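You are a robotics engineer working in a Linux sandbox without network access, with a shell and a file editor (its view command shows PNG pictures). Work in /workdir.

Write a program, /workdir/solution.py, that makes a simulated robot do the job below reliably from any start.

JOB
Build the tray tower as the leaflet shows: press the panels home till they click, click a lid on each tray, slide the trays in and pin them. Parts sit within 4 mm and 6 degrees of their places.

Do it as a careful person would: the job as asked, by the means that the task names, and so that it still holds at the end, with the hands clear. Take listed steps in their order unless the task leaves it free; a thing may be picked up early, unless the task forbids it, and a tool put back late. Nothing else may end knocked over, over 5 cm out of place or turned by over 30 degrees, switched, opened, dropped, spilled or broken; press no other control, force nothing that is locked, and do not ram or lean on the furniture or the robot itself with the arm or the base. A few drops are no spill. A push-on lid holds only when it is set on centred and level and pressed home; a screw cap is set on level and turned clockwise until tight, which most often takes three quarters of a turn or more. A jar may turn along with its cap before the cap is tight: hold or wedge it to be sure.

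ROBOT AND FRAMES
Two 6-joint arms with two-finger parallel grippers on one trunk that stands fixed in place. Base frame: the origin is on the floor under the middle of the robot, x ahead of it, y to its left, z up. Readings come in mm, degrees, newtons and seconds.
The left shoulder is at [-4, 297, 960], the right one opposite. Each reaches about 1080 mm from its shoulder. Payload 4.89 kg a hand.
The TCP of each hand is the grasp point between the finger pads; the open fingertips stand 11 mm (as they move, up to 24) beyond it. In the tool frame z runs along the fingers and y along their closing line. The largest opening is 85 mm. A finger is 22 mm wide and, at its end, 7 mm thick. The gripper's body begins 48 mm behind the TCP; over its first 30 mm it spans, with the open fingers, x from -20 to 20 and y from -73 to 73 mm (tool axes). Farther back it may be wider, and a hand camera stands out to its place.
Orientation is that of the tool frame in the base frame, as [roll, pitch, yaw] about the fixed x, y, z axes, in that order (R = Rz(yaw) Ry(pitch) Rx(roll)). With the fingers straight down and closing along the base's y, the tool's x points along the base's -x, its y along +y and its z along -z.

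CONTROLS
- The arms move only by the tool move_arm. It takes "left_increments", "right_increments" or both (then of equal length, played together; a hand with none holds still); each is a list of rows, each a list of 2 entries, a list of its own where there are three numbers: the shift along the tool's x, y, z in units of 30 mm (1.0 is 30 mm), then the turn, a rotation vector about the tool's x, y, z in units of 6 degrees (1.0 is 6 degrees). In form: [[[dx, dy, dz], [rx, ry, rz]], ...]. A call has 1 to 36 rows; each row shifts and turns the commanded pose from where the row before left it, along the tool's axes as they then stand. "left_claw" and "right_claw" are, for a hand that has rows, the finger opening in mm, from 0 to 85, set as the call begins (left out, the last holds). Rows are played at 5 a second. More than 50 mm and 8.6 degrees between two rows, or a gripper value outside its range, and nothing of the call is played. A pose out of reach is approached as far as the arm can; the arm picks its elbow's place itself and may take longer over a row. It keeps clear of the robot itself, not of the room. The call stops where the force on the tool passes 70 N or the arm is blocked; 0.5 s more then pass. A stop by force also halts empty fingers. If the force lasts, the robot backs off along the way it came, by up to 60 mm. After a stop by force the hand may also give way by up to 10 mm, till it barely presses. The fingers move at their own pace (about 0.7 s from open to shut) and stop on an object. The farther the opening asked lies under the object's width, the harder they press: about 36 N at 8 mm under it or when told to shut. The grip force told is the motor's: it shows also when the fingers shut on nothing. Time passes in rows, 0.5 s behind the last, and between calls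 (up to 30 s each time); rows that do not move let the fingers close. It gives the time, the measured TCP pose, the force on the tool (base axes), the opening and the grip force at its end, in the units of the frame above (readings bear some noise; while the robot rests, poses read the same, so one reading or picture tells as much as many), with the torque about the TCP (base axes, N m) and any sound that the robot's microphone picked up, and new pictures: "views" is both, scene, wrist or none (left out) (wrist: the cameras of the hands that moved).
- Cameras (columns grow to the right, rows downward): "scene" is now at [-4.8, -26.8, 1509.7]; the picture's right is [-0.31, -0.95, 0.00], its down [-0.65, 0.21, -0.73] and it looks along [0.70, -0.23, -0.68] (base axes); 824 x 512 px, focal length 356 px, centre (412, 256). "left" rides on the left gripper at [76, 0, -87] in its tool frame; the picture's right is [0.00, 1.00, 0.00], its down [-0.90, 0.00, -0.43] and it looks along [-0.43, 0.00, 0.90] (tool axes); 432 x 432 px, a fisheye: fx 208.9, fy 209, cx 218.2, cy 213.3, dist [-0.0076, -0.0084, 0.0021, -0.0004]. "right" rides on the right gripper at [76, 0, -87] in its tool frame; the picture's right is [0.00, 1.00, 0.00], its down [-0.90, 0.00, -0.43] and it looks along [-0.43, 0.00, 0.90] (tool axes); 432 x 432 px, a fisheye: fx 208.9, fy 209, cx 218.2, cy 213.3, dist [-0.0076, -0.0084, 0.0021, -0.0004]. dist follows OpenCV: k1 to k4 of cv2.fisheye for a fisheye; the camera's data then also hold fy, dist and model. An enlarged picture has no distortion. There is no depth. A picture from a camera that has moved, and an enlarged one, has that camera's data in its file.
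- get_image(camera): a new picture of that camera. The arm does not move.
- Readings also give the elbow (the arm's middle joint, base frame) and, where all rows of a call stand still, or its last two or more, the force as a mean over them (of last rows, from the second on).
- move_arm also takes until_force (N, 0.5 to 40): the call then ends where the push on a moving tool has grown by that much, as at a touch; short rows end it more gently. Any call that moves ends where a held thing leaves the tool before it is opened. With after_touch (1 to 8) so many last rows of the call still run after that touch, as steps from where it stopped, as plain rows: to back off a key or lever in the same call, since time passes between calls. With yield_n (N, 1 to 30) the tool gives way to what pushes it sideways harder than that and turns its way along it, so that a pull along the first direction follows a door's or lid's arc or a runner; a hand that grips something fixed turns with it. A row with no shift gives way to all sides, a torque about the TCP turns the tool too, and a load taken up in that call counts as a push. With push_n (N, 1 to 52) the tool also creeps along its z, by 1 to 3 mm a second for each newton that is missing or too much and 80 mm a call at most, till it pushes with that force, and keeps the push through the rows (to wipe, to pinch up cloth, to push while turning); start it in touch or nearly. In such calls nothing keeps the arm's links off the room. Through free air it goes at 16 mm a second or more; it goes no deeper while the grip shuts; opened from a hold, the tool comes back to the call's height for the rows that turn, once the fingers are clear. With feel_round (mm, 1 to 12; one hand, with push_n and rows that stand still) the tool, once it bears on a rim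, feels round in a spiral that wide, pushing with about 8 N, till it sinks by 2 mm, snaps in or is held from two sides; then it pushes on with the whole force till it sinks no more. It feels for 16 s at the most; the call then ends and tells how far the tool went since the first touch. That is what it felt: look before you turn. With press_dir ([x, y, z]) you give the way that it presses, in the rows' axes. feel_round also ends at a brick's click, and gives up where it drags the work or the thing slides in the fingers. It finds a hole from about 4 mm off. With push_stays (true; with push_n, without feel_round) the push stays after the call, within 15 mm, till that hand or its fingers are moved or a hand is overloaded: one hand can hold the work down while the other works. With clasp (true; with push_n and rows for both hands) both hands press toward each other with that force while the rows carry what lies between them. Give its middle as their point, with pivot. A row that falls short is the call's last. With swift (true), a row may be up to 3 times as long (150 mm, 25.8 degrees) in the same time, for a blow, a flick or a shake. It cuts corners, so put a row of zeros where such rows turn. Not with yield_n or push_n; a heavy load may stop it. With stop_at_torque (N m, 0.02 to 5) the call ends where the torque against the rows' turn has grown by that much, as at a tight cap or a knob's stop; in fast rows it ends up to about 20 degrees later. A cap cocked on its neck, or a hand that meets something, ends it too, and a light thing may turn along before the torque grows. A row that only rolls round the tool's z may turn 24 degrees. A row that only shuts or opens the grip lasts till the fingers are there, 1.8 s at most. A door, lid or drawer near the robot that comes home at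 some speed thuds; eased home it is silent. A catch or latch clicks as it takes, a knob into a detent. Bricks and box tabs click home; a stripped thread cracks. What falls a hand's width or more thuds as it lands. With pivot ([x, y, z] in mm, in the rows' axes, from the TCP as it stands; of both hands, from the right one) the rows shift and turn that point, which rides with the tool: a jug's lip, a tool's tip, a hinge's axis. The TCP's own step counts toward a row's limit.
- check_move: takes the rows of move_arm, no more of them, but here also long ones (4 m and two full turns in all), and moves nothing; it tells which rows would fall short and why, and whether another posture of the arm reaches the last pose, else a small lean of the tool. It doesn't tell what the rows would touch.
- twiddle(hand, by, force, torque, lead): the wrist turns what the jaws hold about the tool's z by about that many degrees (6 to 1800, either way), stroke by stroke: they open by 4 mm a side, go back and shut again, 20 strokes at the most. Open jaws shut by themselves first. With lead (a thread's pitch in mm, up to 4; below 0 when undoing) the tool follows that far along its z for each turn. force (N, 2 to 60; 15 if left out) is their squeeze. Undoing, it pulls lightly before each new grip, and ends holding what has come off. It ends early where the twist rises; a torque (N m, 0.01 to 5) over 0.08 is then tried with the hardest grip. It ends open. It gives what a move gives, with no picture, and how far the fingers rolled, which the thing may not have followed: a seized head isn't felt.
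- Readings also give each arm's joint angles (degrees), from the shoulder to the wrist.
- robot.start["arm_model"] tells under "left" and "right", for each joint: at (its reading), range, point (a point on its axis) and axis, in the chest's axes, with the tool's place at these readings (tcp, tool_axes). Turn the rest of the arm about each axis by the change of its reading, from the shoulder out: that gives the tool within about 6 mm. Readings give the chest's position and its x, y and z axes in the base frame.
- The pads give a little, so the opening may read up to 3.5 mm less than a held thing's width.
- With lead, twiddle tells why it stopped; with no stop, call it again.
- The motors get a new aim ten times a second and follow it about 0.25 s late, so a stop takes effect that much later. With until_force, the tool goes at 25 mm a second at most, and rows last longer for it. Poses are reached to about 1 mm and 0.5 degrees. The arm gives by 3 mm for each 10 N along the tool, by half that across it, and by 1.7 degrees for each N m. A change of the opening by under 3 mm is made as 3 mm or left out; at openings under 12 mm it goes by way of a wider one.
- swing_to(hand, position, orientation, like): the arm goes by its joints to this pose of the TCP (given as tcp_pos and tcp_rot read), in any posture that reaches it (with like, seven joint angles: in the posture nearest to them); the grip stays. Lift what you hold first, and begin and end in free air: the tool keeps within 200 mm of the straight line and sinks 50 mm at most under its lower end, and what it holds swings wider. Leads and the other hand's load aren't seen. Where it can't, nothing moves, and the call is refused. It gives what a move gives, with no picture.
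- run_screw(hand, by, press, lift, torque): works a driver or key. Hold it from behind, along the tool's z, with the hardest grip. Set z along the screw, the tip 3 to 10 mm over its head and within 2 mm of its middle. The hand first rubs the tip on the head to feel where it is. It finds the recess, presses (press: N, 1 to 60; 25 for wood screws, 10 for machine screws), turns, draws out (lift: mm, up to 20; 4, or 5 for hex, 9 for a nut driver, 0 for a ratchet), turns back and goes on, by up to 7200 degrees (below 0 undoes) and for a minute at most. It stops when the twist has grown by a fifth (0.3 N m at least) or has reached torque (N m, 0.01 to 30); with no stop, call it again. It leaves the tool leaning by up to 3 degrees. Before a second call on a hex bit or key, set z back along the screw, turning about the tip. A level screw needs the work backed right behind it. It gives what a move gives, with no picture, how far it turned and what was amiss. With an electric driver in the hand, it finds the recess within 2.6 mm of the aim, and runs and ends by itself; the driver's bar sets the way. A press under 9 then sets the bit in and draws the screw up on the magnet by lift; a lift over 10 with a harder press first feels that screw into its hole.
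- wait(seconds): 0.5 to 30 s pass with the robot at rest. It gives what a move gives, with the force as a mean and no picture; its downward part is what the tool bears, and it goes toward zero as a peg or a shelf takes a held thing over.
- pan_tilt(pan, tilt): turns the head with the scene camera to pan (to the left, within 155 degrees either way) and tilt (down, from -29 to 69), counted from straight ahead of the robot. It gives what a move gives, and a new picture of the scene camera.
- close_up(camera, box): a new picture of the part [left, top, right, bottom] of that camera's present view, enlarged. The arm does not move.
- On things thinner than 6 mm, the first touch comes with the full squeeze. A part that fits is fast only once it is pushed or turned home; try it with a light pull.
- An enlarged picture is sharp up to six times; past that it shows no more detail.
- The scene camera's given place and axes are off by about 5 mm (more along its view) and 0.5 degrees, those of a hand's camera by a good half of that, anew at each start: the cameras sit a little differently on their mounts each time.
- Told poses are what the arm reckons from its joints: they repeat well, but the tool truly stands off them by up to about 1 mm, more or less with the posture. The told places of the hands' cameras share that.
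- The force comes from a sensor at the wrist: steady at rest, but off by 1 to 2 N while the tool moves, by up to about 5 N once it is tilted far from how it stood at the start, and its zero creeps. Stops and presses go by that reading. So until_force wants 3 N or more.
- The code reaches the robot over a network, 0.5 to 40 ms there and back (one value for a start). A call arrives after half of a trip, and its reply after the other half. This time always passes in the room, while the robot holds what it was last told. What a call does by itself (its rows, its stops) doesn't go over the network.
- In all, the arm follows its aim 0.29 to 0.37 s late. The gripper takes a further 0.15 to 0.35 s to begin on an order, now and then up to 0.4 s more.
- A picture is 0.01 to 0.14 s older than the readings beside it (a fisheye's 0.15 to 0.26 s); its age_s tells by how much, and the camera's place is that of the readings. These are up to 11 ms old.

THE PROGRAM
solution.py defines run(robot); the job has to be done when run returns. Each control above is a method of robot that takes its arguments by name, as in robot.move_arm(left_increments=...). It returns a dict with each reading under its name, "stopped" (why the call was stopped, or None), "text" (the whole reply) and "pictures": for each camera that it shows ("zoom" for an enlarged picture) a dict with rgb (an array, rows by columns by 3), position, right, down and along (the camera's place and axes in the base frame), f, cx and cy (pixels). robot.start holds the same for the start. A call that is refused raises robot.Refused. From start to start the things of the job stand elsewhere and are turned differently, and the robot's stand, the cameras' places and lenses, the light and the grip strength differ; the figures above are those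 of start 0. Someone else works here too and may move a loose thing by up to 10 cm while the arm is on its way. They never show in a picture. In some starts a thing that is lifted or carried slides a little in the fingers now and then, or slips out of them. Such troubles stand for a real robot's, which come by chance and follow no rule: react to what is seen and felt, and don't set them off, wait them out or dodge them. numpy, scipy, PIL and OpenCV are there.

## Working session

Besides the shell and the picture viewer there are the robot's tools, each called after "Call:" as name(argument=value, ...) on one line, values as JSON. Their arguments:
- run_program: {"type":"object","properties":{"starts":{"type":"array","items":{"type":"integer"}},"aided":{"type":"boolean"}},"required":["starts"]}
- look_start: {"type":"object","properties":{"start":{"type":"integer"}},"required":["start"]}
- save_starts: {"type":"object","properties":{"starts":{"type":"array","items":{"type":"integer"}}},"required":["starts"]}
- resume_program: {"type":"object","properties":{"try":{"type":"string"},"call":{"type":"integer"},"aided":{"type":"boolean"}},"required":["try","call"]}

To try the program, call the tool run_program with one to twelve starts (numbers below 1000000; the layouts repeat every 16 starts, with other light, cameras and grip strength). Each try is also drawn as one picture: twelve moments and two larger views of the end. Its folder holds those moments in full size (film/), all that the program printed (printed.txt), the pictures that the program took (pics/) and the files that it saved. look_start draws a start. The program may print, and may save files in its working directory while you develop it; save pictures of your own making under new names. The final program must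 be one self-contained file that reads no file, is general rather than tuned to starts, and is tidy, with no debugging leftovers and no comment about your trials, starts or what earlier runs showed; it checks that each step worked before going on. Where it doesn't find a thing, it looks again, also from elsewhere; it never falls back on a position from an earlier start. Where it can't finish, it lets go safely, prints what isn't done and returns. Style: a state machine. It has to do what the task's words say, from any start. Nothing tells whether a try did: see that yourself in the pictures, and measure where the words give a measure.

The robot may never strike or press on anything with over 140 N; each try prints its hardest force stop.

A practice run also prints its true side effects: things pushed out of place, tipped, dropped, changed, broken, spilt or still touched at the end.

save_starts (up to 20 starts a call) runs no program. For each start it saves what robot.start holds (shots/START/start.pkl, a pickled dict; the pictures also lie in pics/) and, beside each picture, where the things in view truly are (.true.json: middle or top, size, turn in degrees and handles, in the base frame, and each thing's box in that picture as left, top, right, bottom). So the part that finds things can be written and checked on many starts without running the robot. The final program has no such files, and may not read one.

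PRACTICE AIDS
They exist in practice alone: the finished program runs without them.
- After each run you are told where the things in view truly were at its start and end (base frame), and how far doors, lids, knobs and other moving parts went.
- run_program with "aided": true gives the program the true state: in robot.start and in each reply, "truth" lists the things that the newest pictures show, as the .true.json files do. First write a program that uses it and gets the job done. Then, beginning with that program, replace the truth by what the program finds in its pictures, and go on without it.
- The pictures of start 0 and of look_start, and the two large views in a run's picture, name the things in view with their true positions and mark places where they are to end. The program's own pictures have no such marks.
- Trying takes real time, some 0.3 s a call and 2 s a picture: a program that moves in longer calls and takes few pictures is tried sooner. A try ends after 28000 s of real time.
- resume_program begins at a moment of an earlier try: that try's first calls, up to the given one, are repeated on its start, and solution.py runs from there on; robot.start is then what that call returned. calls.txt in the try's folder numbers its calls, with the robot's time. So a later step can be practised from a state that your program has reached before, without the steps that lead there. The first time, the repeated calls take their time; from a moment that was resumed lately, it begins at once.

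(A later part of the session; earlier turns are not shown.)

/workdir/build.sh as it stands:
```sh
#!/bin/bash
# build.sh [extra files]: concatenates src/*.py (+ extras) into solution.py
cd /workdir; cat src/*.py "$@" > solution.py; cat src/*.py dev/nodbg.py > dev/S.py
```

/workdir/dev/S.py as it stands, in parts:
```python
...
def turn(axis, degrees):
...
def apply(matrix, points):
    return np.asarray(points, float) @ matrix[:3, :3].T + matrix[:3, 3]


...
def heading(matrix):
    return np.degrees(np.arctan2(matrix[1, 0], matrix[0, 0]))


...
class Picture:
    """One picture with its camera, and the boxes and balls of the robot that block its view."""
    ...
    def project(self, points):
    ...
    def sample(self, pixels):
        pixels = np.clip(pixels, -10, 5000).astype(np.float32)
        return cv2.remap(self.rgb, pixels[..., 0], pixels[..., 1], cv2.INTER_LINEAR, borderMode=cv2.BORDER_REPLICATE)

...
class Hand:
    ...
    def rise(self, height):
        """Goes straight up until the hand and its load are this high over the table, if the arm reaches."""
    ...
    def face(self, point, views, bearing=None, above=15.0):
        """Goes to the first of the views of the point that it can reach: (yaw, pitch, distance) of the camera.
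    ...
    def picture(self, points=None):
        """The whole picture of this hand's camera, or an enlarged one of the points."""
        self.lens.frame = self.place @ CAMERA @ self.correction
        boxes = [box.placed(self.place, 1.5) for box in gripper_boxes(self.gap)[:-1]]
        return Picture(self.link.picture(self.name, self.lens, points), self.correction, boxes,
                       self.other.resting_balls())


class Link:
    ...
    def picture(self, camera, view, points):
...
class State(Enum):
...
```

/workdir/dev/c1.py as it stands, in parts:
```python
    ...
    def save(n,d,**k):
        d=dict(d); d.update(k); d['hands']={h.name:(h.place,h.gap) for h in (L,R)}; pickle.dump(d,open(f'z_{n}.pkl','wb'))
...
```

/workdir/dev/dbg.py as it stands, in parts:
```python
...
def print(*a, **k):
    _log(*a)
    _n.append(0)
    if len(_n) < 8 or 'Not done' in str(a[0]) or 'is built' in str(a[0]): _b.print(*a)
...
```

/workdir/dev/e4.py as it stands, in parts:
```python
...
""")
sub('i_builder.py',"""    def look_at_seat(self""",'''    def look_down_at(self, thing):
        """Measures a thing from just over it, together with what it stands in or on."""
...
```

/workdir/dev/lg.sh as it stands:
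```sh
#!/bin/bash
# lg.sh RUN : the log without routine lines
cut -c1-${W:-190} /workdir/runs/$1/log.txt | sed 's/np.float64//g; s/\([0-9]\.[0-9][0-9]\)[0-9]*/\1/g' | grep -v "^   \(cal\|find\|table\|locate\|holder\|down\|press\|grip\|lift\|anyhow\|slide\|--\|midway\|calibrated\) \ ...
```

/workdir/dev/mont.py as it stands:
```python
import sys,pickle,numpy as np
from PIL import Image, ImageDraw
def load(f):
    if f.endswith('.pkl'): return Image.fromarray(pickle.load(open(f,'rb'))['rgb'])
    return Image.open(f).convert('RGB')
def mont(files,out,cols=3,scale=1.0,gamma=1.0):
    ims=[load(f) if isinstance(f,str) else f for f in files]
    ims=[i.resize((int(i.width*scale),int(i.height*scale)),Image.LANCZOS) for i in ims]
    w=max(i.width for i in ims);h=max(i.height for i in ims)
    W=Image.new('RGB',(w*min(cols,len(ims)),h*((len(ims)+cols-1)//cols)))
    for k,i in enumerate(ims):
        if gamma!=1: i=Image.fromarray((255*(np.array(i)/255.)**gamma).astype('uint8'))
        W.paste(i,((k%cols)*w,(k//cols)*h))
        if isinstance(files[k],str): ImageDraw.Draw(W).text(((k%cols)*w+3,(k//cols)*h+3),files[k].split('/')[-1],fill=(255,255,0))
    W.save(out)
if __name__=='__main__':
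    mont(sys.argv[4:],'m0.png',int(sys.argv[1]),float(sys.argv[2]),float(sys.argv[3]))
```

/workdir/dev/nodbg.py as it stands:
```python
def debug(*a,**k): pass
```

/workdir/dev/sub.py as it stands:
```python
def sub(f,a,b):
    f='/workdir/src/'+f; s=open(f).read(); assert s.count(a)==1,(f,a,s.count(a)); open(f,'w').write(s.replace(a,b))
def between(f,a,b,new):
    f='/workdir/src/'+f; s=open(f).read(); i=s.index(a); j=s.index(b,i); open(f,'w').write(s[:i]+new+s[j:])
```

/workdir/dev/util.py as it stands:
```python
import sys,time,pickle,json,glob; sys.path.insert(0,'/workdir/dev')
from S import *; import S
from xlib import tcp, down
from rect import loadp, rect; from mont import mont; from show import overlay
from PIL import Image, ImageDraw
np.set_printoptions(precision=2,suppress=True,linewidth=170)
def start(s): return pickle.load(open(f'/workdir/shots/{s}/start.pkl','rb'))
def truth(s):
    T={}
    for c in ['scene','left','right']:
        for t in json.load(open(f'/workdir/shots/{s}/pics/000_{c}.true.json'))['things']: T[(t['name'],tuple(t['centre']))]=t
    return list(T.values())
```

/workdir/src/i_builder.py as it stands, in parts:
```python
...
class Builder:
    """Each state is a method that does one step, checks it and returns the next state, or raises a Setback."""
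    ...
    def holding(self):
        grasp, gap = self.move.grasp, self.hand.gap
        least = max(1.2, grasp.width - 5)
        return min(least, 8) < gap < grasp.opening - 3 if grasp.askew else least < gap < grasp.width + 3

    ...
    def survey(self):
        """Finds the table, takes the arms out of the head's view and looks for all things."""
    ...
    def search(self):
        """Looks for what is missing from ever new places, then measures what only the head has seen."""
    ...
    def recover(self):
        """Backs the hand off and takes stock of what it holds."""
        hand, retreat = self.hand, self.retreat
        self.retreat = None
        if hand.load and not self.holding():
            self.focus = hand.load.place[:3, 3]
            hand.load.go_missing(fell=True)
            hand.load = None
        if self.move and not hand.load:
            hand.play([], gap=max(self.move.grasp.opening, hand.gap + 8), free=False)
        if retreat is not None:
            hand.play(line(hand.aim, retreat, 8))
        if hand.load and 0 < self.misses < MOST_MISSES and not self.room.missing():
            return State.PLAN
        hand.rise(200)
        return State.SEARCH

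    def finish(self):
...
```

Call:
run_program(starts=[422,424,427,431])

```text
start 422: the program ran to its end; ended at 532 s after 308 calls; force stops 0; side effects: none; picture: runs/058_start422/film.png
truly, at the start (base frame, mm): tower base middle [823.0, -223.0, 749.0], turned -109.0 degrees; green drill tray middle [729.0, -535.0, 747.0], turned -90.0 degrees; yellow drill tray middle [638.0, -321.0, 747.0], turned 134.0 degrees; red drill tray middle [700.0, -637.0, 747.0], turned -87.0 degrees; blue drill tray middle [678.0, -445.0, 747.0], turned 81.0 degrees; locking pin middle [690.0, 30.0, 815.0], turned -63.0 degrees; teal tower side middle [867.0, 79.0, 822.0], turned -93.0 degrees; tower back middle [864.0, -3.0, 822.0], turned -93.0 degrees; purple tower side middle [860.0, -86.0, 822.0], turned -93.0 degrees; tower top middle [639.0, -96.0, 754.0], turned -108.0 degrees; tray lid middle [898.0, -532.0, 747.0], turned -94.0 degrees; tray lid middle [795.0, -361.0, 747.0], turned 97.0 degrees; tray lid middle [913.0, -624.0, 747.0], turned -105.0 degrees; tray lid middle [815.0, -450.0, 747.0], turned -86.0 degrees; pin block middle [690.0, 30.0, 762.0], turned -63.0 degrees; panel rack middle [864.0, -3.0, 749.0], turned -93.0 degrees
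truly, at the end (base frame, mm): tower base middle [823.0, -223.0, 749.0], turned -109.0 degrees; green drill tray middle [729.0, -529.0, 747.0], turned -93.0 degrees; yellow drill tray middle [640.0, -321.0, 747.0], turned 134.0 degrees; red drill tray middle [699.0, -637.0, 747.0], turned -88.0 degrees; blue drill tray middle [679.0, -444.0, 747.0], turned 81.0 degrees; locking pin middle [690.0, 30.0, 815.0], turned -63.0 degrees; teal tower side middle [867.0, 79.0, 822.0], turned -93.0 degrees; tower back middle [864.0, -3.0, 822.0], turned -93.0 degrees; purple tower side middle [860.0, -86.0, 822.0], turned -93.0 degrees; tower top middle [639.0, -96.0, 754.0], turned -108.0 degrees; tray lid middle [744.0, -530.0, 759.0], turned -94.0 degrees; tray lid middle [714.0, -636.0, 759.0], turned -88.0 degrees; tray lid middle [664.0, -441.0, 759.0], turned -99.0 degrees; tray lid middle [629.0, -331.0, 759.0], turned 134.0 degrees
carry: induced
press: the lid 1 slides in the fingers as it is pressed
carry: induced
carry: induced
carry: induced
The tray tower is built and pinned.

start 424: the program ran to its end; ended at 542 s after 311 calls; force stops 0; side effects: none; picture: runs/058_start424/film.png
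truly, at the start (base frame, mm): tower base middle [823.0, -122.0, 749.0], turned 87.0 degrees; green drill tray middle [656.0, -431.0, 747.0], turned -89.0 degrees; yellow drill tray middle [618.0, -249.0, 747.0], turned 74.0 degrees; red drill tray middle [649.0, -530.0, 747.0], turned 61.0 degrees; blue drill tray middle [638.0, -354.0, 747.0], turned -90.0 degrees; locking pin middle [613.0, 84.0, 815.0], turned -88.0 degrees; teal tower side middle [835.0, 154.0, 822.0], turned -90.0 degrees; tower back middle [836.0, 71.0, 822.0], turned -90.0 degrees; purple tower side middle [836.0, -11.0, 822.0], turned -90.0 degrees; tower top middle [629.0, -83.0, 754.0], turned -165.0 degrees; tray lid middle [914.0, -418.0, 747.0], turned -96.0 degrees; tray lid middle [801.0, -250.0, 747.0], turned -80.0 degrees; tray lid middle [976.0, -521.0, 747.0], turned -30.0 degrees; tray lid middle [795.0, -360.0, 747.0], turned -68.0 degrees; pin block middle [613.0, 84.0, 762.0], turned -88.0 degrees; panel rack middle [836.0, 71.0, 749.0], turned -90.0 degrees
truly, at the end (base frame, mm): tower base middle [823.0, -122.0, 749.0], turned 87.0 degrees; green drill tray middle [656.0, -432.0, 747.0], turned -89.0 degrees; yellow drill tray middle [618.0, -248.0, 747.0], turned 74.0 degrees; red drill tray middle [790.0, -380.0, 747.0], turned -30.0 degrees; blue drill tray middle [639.0, -354.0, 747.0], turned -90.0 degrees; locking pin middle [613.0, 84.0, 815.0], turned -88.0 degrees; teal tower side middle [835.0, 154.0, 822.0], turned -90.0 degrees; tower back middle [836.0, 71.0, 822.0], turned -90.0 degrees; purple tower side middle [836.0, -11.0, 822.0], turned -90.0 degrees; tower top middle [629.0, -83.0, 754.0], turned -165.0 degrees; tray lid middle [671.0, -432.0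, 759.0], turned -89.0 degrees; tray lid middle [798.0, -367.0, 759.0], turned -30.0 degrees; tray lid middle [654.0, -354.0, 759.0], turned -90.0 degrees; tray lid middle [604.0, -244.0, 759.0], turned -106.0 degrees
carry: induced
carry: induced
carry: induced
carry: induced
The tray tower is built and pinned.

start 427: the program ran to its end; ended at 661 s after 345 calls; force stops 0; side effects: none; picture: runs/058_start427/film.png
truly, at the start (base frame, mm): tower base middle [773.0, -217.0, 749.0], turned -75.0 degrees; green drill tray middle [675.0, -535.0, 747.0], turned -104.0 degrees; yellow drill tray middle [852.0, -349.0, 747.0], turned 101.0 degrees; red drill tray middle [720.0, -654.0, 747.0], turned 64.0 degrees; blue drill tray middle [684.0, -406.0, 747.0], turned 9.0 degrees; locking pin middle [624.0, 49.0, 815.0], turned -52.0 degrees; teal tower side middle [797.0, 78.0, 822.0], turned -77.0 degrees; tower back middle [816.0, -2.0, 822.0], turned -77.0 degrees; purple tower side middle [835.0, -83.0, 822.0], turned -77.0 degrees; tower top middle [603.0, -102.0, 754.0], turned -158.0 degrees; tray lid middle [824.0, -524.0, 747.0], turned -86.0 degrees; tray lid middle [575.0, -301.0, 747.0], turned 85.0 degrees; tray lid middle [968.0, -532.0, 747.0], turned 8.0 degrees; tray lid middle [878.0, -429.0, 747.0], turned -91.0 degrees; pin block middle [624.0, 49.0, 762.0], turned -52.0 degrees; panel rack middle [816.0, -2.0, 749.0], turned -77.0 degrees
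truly, at the end (base frame, mm): tower base middle [773.0, -217.0, 749.0], turned -75.0 degrees; green drill tray middle [675.0, -533.0, 747.0], turned -105.0 degrees; yellow drill tray middle [852.0, -349.0, 747.0], turned 101.0 degrees; red drill tray middle [643.0, -615.0, 747.0], turned 59.0 degrees; blue drill tray middle [686.0, -401.0, 747.0], turned 10.0 degrees; locking pin middle [624.0, 49.0, 815.0], turned -52.0 degrees; teal tower side middle [797.0, 78.0, 822.0], turned -77.0 degrees; tower back middle [816.0, -2.0, 822.0], turned -77.0 degrees; purple tower side middle [835.0, -83.0, 822.0], turned -77.0 degrees; tower top middle [603.0, -102.0, 754.0], turned -158.0 degrees; tray lid middle [683.0, -386.0, 759.0], turned 10.0 degrees; tray lid middle [837.0, -351.0, 759.0], turned -79.0 degrees; tray lid middle [630.0, -608.0, 759.0], turned 59.0 degrees; tray lid middle [689.0, -537.0, 759.0], turned -105.0 degrees
carry: induced
pick: the lid 3 does not come up
carry: induced
carry: induced
carry: induced
The tray tower is built and pinned.

start 431: the program ran to its end; ended at 813 s after 441 calls; force stops 0; side effects: none; picture: runs/058_start431/film.png
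truly, at the start (base frame, mm): tower base middle [693.0, 564.0, 749.0], turned -42.0 degrees; green drill tray middle [815.0, 270.0, 747.0], turned -45.0 degrees; yellow drill tray middle [674.0, 319.0, 747.0], turned -1.0 degrees; red drill tray middle [818.0, 146.0, 747.0], turned 142.0 degrees; blue drill tray middle [1038.0, 433.0, 747.0], turned 50.0 degrees; locking pin middle [392.0, 578.0, 815.0], turned -79.0 degrees; teal tower side middle [480.0, 791.0, 822.0], turned -30.0 degrees; tower back middle [552.0, 750.0, 822.0], turned -30.0 degrees; purple tower side middle [624.0, 710.0, 822.0], turned -30.0 degrees; tower top middle [498.0, 499.0, 754.0], turned 113.0 degrees; tray lid middle [873.0, 413.0, 747.0], turned -62.0 degrees; tray lid middle [774.0, 451.0, 747.0], turned -55.0 degrees; tray lid middle [940.0, 271.0, 747.0], turned -18.0 degrees; tray lid middle [599.0, 422.0, 747.0], turned -5.0 degrees; pin block middle [392.0, 578.0, 762.0], turned -79.0 degrees; roof knob middle [268.0, 1022.0, 770.0], turned -45.0 degrees
truly, at the end (base frame, mm): tower base middle [693.0, 564.0, 749.0], turned -42.0 degrees; green drill tray middle [814.0, 266.0, 747.0], turned -48.0 degrees; yellow drill tray middle [674.0, 319.0, 747.0], turned -1.0 degrees; red drill tray middle [819.0, 145.0, 747.0], turned 143.0 degrees; blue drill tray middle [1038.0, 432.0, 747.0], turned 49.0 degrees; locking pin middle [392.0, 578.0, 815.0], turned -79.0 degrees; teal tower side middle [480.0, 791.0, 822.0], turned -30.0 degrees; tower back middle [552.0, 750.0, 822.0], turned -30.0 degrees; purple tower side middle [624.0, 710.0, 822.0], turned -30.0 degrees; tower top middle [498.0, 499.0, 754.0], turned 113.0 degrees; tray lid middle [1027.0, 442.0, 759.0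], turned -131.0 degrees; tray lid middle [825.0, 276.0, 759.0], turned 133.0 degrees; tray lid middle [810.0, 133.0, 759.0], turned -37.0 degrees; tray lid middle [674.0, 334.0, 759.0], turned 179.0 degrees
carry: induced
carry: the left hand finds no clear way
carry: the lid 2 is not held as it should be
carry: induced
carry: induced
carry: induced
The tray tower is built and pinned.
```

```bash
cd /workdir && for s in 422 427 431; do echo "== $s"; W=130 dev/lg.sh 058_start$s | grep -v "   lag\|   load\|rehome\|hunt\|  home" | sed 's/, False, (0, 0, 10), None, False//; s/array//' | head -34; done; grep -c "snap" runs/058_start4*/log.txt
```

```text
== 422
   move lid 1 green right (10, 36, 53, 3.0) 22.40 20.00 
   DROP lid 1 [ 15.83 -21.01  45.19]
carry: induced
   examine lid 1 3 ((1.0), 336, ([ 722.91, -551.31,  760.14]), (0.12)) #15.0
   move lid 1 green right (10, 36, 53, 3.0) 15.06 20.00 
press: the lid 1 slides in the fingers as it is pressed
     * move_arm None ['heard: snap']
   move lid 2 yellow right (0, 12, 29, 0.0) 29.03 20.00 
   DROP lid 2 [-1.78 -4.48 10.17]
carry: induced
   examine lid 2 3 ((0.97), 342, ([ 630.76, -329.73,  759.19]), (2.34)) #35.0
   move lid 2 yellow right (0, 12, 29, 0.0) 28.00 20.00 
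     * move_arm None ['heard: snap']
   move lid 4 red right (30, 36, 53, 5.0) 24.80 10.04 
   DROP lid 4 [-49.07 -19.91   9.02]
carry: induced
   examine lid 4 3 ((0.97), 310, ([ 692.82, -586.87,  753.31]), (18.51)) #50.0
   move lid 4 red right (30, 36, 53, 5.0) 10.40 17.37 
     * move_arm None ['heard: snap']
   move lid 3 blue right (30, 36, 53, 5.0) 13.58 24.00 
   DROP lid 3 [  8.92 -15.1    8.54]
carry: induced
     * move_arm None ['heard: snap']
The tray tower is built and pinned.
== 427
   move lid 2 green right (10, 12, 29, 1.0) 18.68 17.69 
   DROP lid 2 [-29.34 -42.97  45.43]
carry: induced
   examine lid 2 3 ((0.98), 324, ([ 653.26, -484.42,  753.16]), (20.90)) #14.0
   move lid 2 green right (10, 36, 53, 3.0) 9.41 20.00 
     * move_arm None ['heard: snap']
   move lid 3 yellow right (0, 12, 29, 0.0) 30.00 20.00 
     * move_arm stopped in row 8 (right hand): the held thing left the tool; the commanded pose is now the measured one []
pick: the lid 3 does not come up
   examine lid 3 3 ((0.98), 336, ([ 570.8 , -285.38,  745.73]), (0.33)) #28.
   move lid 3 yellow right (10, 12, 29, 1.0) 30.00 16.86 
   DROP lid 3 [-10.66 -36.45  45.12]
carry: induced
   examine lid 3 3 ((0.99), 336, ([ 872.19, -352.52,  759.12]), (0.21)) #36.
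   move lid 3 yellow right (0, 12, 29, 0.0) 28.00 20.00 
     * move_arm None ['heard: snap']
   move red None right (30, 3, 20, 9.0) 21.07 24.13 
   move lid 4 red right (30, 12, 29, 3.0) 27.28 16.91 
   DROP lid 4 [-1.72  1.69  8.87]
carry: induced
   examine lid 4 3 ((0.99), 342, ([ 630.14, -606.84,  757.99]), (0.14)) #56.0
   move lid 4 red right (30, 12, 29, 3.0) 19.68 17.92 
     * move_arm None ['heard: snap']
   move lid 1 blue right (10, 36, 53, 3.0) 30.00 20.00 
   DROP lid 1 [-0.03 -0.34 45.47]
carry: induced
   examine lid 1 3 ((0.98), 336, ([ 682.07, -386.84,  758.13]), (0.85)) #71.0
   move lid 1 blue right (0, 12, 29, 0.0) 30.00 20.00 
     * move_arm None ['heard: snap']
The tray tower is built and pinned.
== 431
   move lid 2 green left (0, 12, 29, 0.0) 25.94 20.00 
   DROP lid 2 [-0.02 -1.57 46.57]
carry: induced
   examine lid 2 3 ((0.99), 342, ([825.36, 276.93, 760.94]), (0.35)) #16.0
   move lid 2 green left (0, 12, 29, 0.0) 30.00 20.00 
carry: the left hand finds no clear way
     * move_arm stopped in row 4 (left hand): the held thing left the tool; the commanded pose is now the measured one ['heard: th
   examine back 3 ((0.90), 461, ([551.47, 750.8 , 822.27]), (0.09)) #29.0
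carry: the lid 2 is not held as it should be
   examine lid 2 3 ((0.47), 294, ([827.22, 682.  , 770.23]), (60.73)) #35.0
   examine lid 2 3 ((0.99), 342, ([825.91, 255.06, 761.04]), (0.66)) #41.0
   move lid 2 green left (0, 12, 29, 0.0) 30.00 20.00 
     * move_arm None ['heard: snap']
   move lid 3 yellow left (0, 12, 29, 0.0) 30.00 20.00 
   DROP lid 3 [-0.3   1.06  8.74]
carry: induced
   examine lid 3 3 ((0.98), 336, ([673.97, 334.55, 759.05]), (0.48)) #59.0
   move lid 3 yellow left (0, 12, 29, 0.0) 30.00 20.00 
     * move_arm None ['heard: snap']
   move lid 1 red left (10, 36, 53, 3.0) 19.18 15.93 
   DROP lid 1 [-0.22  0.03 42.34]
carry: induced
   examine lid 1 3 ((0.99), 342, ([809.2 , 133.53, 758.73]), (0.26)) #74.0
   move lid 1 red left (10, 36, 53, 3.0) 15.32 15.60 
     * move_arm None ['heard: snap']
   move lid 4 blue left (30, 12, 29, 3.0) 30.00 24.00 
   DROP lid 4 [-6.6  -7.88 45.42]
carry: induced
   examine lid 4 3 ((0.97), 336, ([1020.52,  426.07,  761.45]), (0.40)) #89.
   move lid 4 blue left (30, 12, 29, 3.0) 30.00 24.00 
press: the left arm is held up as it lowers the lid 4
   move lid 4 blue left (20, 12, 29, 2.0) 30.00 9.13 
     * move_arm None ['heard: snap']
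The tray tower is built and pinned.
runs/058_start422/log.txt:4
runs/058_start424/log.txt:4
runs/058_start427/log.txt:4
runs/058_start431/log.txt:4
```

```bash
cd /workdir && grep -n -B12 -A22 "finds no clear way" runs/058_start431/log.txt | cut -c1-150 | sed 's/np.float64//g' | head -60
```

```text
119-   locate lid 2 [-0. -0.  0.  0.] 0.00 0.00 0 [inf inf inf] #18.11
120-   locate lid 3 [ 1.43  1.17 -0.02 -0.03] 1.00 1.00 60 [0.98 1.21 1.22] #18.12
121-   locate lid 4 [-0.    0.   -0.24  0.  ] 0.00 0.00 0 [inf inf inf] #18.13
122-   locate table [-0.02 -0.45 -1.66  1.11] 1.00 1.00 29 [2.09 1.95 0.49] #18.14
123-   -- PLAN 152.80 
124-   move lid 2 green left (0, 12, 29, 0.0, False, (0, 0, 10), None, False) 30.00 20.00 
125-   -- PICK 152.80 
126-   locate lid 2 [ 0.07  0.88 -0.67 -0.02] 1.00 0.92 81 [0.1  0.1  0.19] #20.0
127-   grip 12.00 [ 0.2 -0.2  0.9] 
128-   lift 12.00 [ 0.3 -0.1 -0.4] 
129-   -- CARRY 170.20 
130-   load lid 2 firm [ 1.45 -0.04  1.08 -0.   -0.03  0.03] 0.89 0.89 0.76 76 #21.0
131:carry: the left hand finds no clear way
132-   
133-   -- RECOVER 172.40 
134-     * move_arm stopped in row 4 (left hand): the held thing left the tool; the commanded pose is now the measured one ['heard: thud']
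135-   -- SEARCH 174.60 
136-   locate green [ 1.59 -5.75 -0.13 -2.7 ] 0.85 0.85 55 [0.49 0.55 0.71] #22.0
137-   locate yellow [-3.31 -0.66 -2.32  2.  ] 0.82 0.84 127 [0.63 0.48 0.5 ] #22.1
138-   locate red [-0.   0.  -0.1  0. ] 0.00 0.00 0 [inf inf inf] #22.2
139-   locate blue [-0.14 -0.24 -0.52 -0.04] 0.88 0.89 126 [0.64 0.58 0.47] #22.3
140-   locate leaflet [0. 0. 0. 0.] 0.00 0.00 0 [inf inf inf] #22.4
141-   locate base [ 1.14 -0.64 -0.57  0.13] 0.74 0.85 65 [0.78 0.42 0.49] #22.5
142-   locate top [-2.86  0.24 -0.7   0.07] 0.15 0.63 54 [0.84 1.38 0.94] #22.6
143-   locate lid 1 [-0.67  0.8   0.1  -0.03] 1.00 1.00 98 [0.61 0.47 0.62] #22.7
144-   locate lid 3 [ 0.43  1.45 -0.62  0.08] 1.00 0.99 108 [0.86 0.28 0.69] #22.8
145-   locate lid 4 [ 0.48 -0.2   0.3  -0.02] 1.00 0.97 108 [0.21 0.24 0.44] #22.9
146-   locate table [ 0.32 -0.48 -1.32 -0.01] 0.80 0.80 112 [1.33 1.36 0.14] #22.10
147-   anyhow back [((0.45), 116, 5), ((0.45), 116, 6), ((0.41), 92, 23), ((0.42), 111, 4), ((0.42),
148-   hunt back ((0.40217391304347827), 92, array([553.17, 752.09, 817.23]), (1.869474242187712)) #23.0
149-   locate green [-0.19  1.89 -0.13  0.27] 0.77 0.77 101 [0.41 0.44 0.54] #24.0
150-   locate yellow [-1.2  -0.3  -0.9   0.59] 1.00 1.00 131 [0.35 0.32 0.38] #24.1
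151-   locate red [ 0.34 -2.69  0.19 -0.12] 0.95 0.95 88 [0.57 0.74 0.67] #24.2
152-   locate blue [ 0.45 -0.1  -0.06 -0.16] 1.00 1.00 111 [1.02 0.61 0.69] #24.3
153-   locate leaflet [-2.58 21.07  0.02 -2.48] 0.17 0.51 48 [2.49 0.82 0.61] #24.4
```

```bash
cd /workdir; ls pics shots/0/pics start0/pics | head -30
```

```text
pics:

shots/0/pics:
000_left.json
000_left.png
000_left.true.json
000_right.json
000_right.png
000_right.true.json
000_scene.json
000_scene.png
000_scene.true.json

start0/pics:
000_left.json
000_left.png
000_right.json
000_right.png
000_scene.json
000_scene.png
```

```bash
cd /workdir/dev && PYTHONPATH=. python3 - <<'EOF'
from sub import *
sub('i_builder.py','''        hand.rise(200)
        return State.SEARCH
''','''        hand.rise(200)
        return State.RECOVER if hand.load and not self.holding() else State.SEARCH
''')
EOF
cat > leaf.py <<'EOF'


# dev: a close look at the leaflet
def run(robot):
    b = Builder(robot); b.survey(); b.search()
    L = b.parts['leaflet'].place @ turn('y', -60.5)
    from PIL import Image
    b.hand.face(apply(L, (150, 0, 0)), [(y, p, d) for d in (380, 440) for p in (58, 50, 42) for y in (0, -15, 15, -30)], heading(b.room.table.place))
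    for k, (xs, ys) in enumerate([((100, 301), (0, 210)), ((100, 301), (-210, 0)), ((0, 200), (0, 210)), ((0, 200), (-210, 0))]):
        p = b.hand.picture(apply(L, list(itertools.product(xs, ys, [0]))))
        Image.fromarray(p.rgb.astype('uint8')).rotate(180).save(f'leaf{k}.png')
EOF
cd .. && ./build.sh dev/nodbg.py dev/leaf.py
```

```text
(no output)
```

Call:
run_program(starts=[2])

```text
start 2: the program ran to its end; ended at 68 s after 28 calls; force stops 0; side effects: none; picture: runs/059_start2/film.png
truly, at the start (base frame, mm): tower base middle [773.0, -150.0, 749.0], turned -83.0 degrees; green drill tray middle [601.0, -421.0, 747.0], turned -89.0 degrees; yellow drill tray middle [574.0, -188.0, 747.0], turned 65.0 degrees; red drill tray middle [609.0, -510.0, 747.0], turned -91.0 degrees; blue drill tray middle [585.0, -344.0, 747.0], turned -84.0 degrees; locking pin middle [576.0, 125.0, 815.0], turned -109.0 degrees; teal tower side middle [764.0, 157.0, 822.0], turned -76.0 degrees; tower back middle [785.0, 77.0, 822.0], turned -76.0 degrees; purple tower side middle [805.0, -3.0, 822.0], turned -76.0 degrees; tower top middle [633.0, 22.0, 754.0], turned 93.0 degrees; tray lid middle [753.0, -429.0, 747.0], turned 8.0 degrees; tray lid middle [822.0, -302.0, 747.0], turned -106.0 degrees; tray lid middle [885.0, -514.0, 747.0], turned -180.0 degrees; tray lid middle [874.0, -405.0, 747.0], turned 108.0 degrees; pin block middle [576.0, 125.0, 762.0], turned -109.0 degrees; panel rack middle [785.0, 77.0, 749.0], turned -76.0 degrees
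truly, at the end (base frame, mm): tower base middle [773.0, -150.0, 749.0], turned -83.0 degrees; green drill tray middle [601.0, -421.0, 747.0], turned -89.0 degrees; yellow drill tray middle [574.0, -188.0, 747.0], turned 65.0 degrees; red drill tray middle [609.0, -510.0, 747.0], turned -91.0 degrees; blue drill tray middle [585.0, -344.0, 747.0], turned -84.0 degrees; locking pin middle [576.0, 125.0, 815.0], turned -109.0 degrees; teal tower side middle [764.0, 157.0, 822.0], turned -76.0 degrees; tower back middle [785.0, 77.0, 822.0], turned -76.0 degrees; purple tower side middle [805.0, -3.0, 822.0], turned -76.0 degrees; tower top middle [633.0, 22.0, 754.0], turned 93.0 degrees; tray lid middle [753.0, -429.0, 747.0], turned 8.0 degrees; tray lid middle [822.0, -302.0, 747.0], turned -106.0 degrees; tray lid middle [885.0, -514.0, 747.0], turned -180.0 degrees; tray lid middle [874.0, -405.0, 747.0], turned 108.0 degrees; leaflet middle [1048.0, -82.0, 873.0], turned -92.0 degrees; panel rack middle [785.0, 77.0, 749.0], turned -76.0 degrees
```

```bash
cd /workdir && python3 dev/final.py; R=runs/059_start2; python3 dev/mont.py 2 1.3 1 $R/leaf0.png $R/leaf1.png $R/leaf2.png $R/leaf3.png
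```

```text
once: ['check', 'numpy', 'press', 'slide', 'thread']
unused in guesses {'score'}
undefined: set() 2679 lines
```

View /workdir/m0.png

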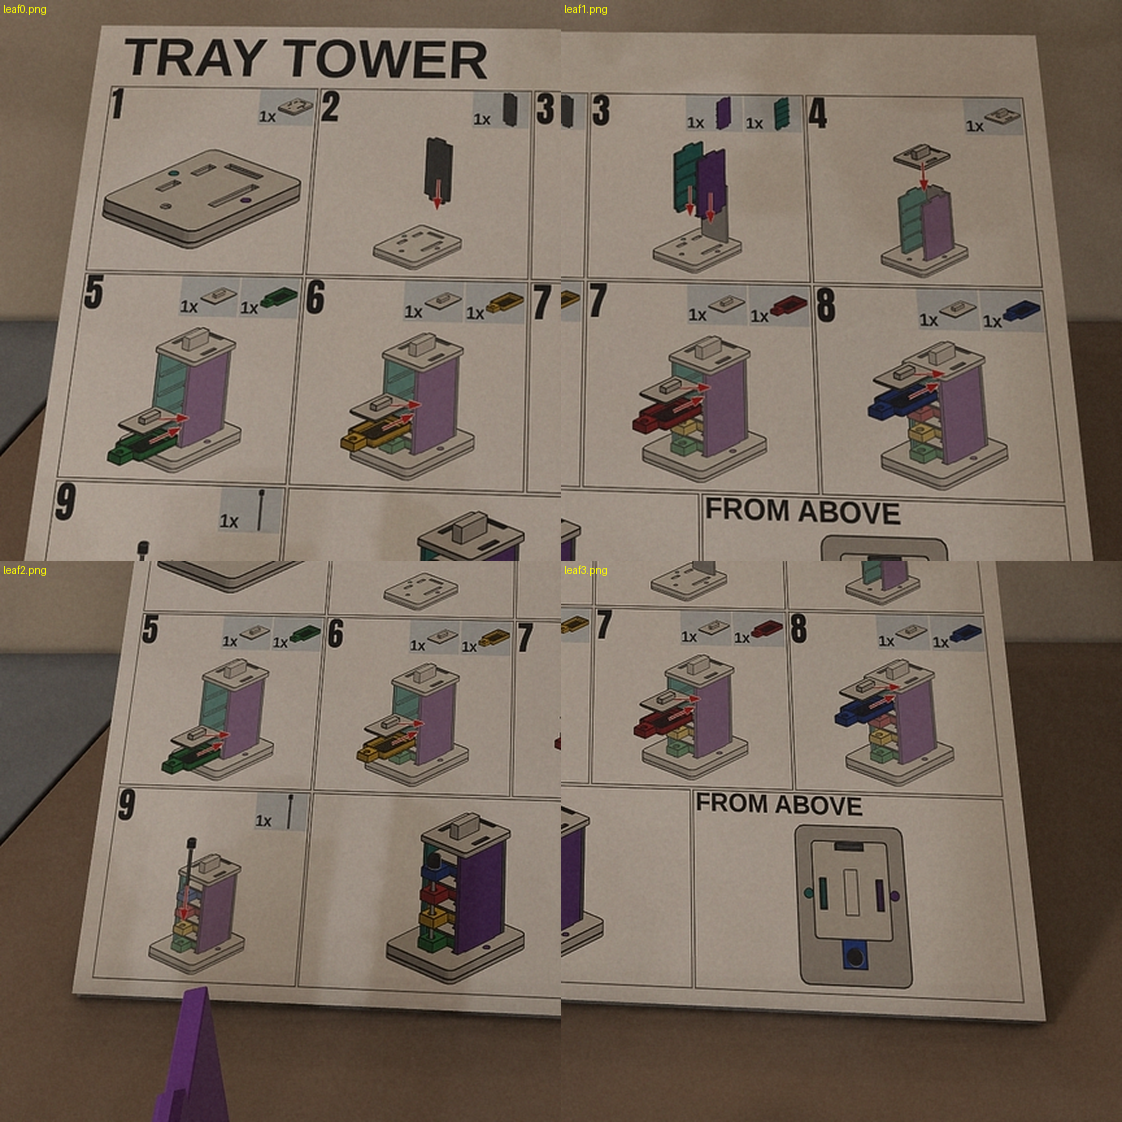

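```bash
cd /workdir; cat > dev/leafs.py <<'EOF'
from util import *
import os
ims=[]
runs={int(r.split('start')[1])%16:r for r in sorted(glob.glob('/workdir/runs/05[678]_*')+glob.glob('/workdir/runs/06*_*')) if os.path.isdir(r+'/pics')}
for s in range(16):
    if s not in runs: print('none for',s); continue
    T,G=pickle.load(open(f'/workdir/dev/stat{s}.pkl','rb'))
    f=sorted(glob.glob(runs[s]+'/pics/*_zoom.png'),key=lambda f:int(f.split('/')[-1].split('_')[0]))[0]
    d=json.load(open(f[:-4]+'.json')); d['rgb']=np.array(Image.open(f).convert('RGB')); p=Picture(d)
    u,v=np.meshgrid(np.linspace(230,-230,330),np.linspace(320,60,186))
    pts=apply(G@turn('y',-60.5),np.stack([u,v,0*u],-1).reshape(-1,3)).reshape(186,330,3)
    im=p.sample(p.project(pts)); im=np.clip(im/np.percentile(im.reshape(-1,3),75,axis=0)*235,0,255); g=im.mean(-1,keepdims=True); im=np.clip(g+2*(im-g),0,255)
    im=Image.fromarray(im.astype('uint8')); ImageDraw.Draw(im).text((300,3),str(s),fill=(255,0,0)); ims.append(im)
mont(ims,'/workdir/m0.png',4)
EOF
cd dev && python3 leafs.py
```

```text
none for 13
none for 14
```

View /workdir/m0.png

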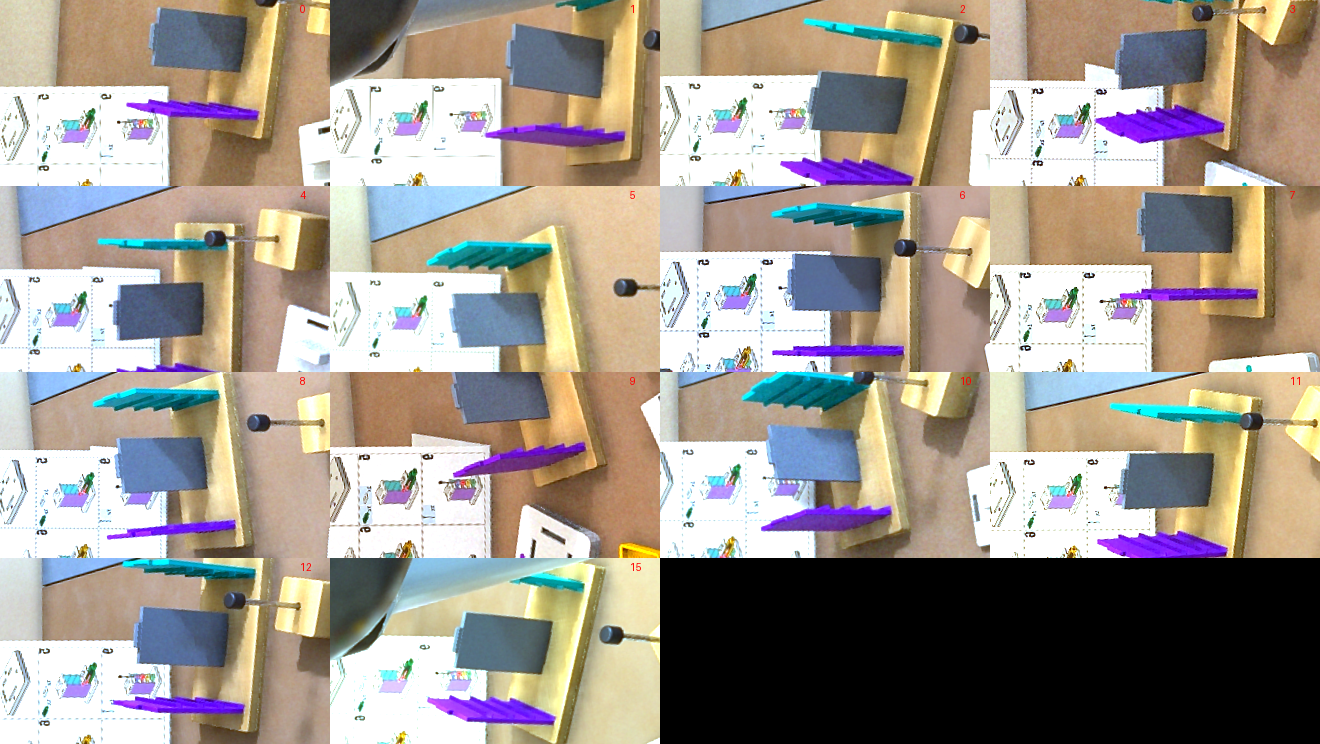

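```bash
cd /workdir && sed -i 's/np.stack(\[u,v,0\*u\],-1)/np.stack([v,u,0*u],-1)/' dev/leafs.py && python3 dev/final.py && cp solution.py dev/sol_060.py && rm -rf src_ctx15 && cp -r src src_ctx15 && grep -c "debug\|DROPS" solution.py; python3 -c "import solution"
```

```text
once: ['check', 'numpy', 'press', 'slide', 'thread']
unused in guesses {'score'}
undefined: set() 2679 lines
0
```

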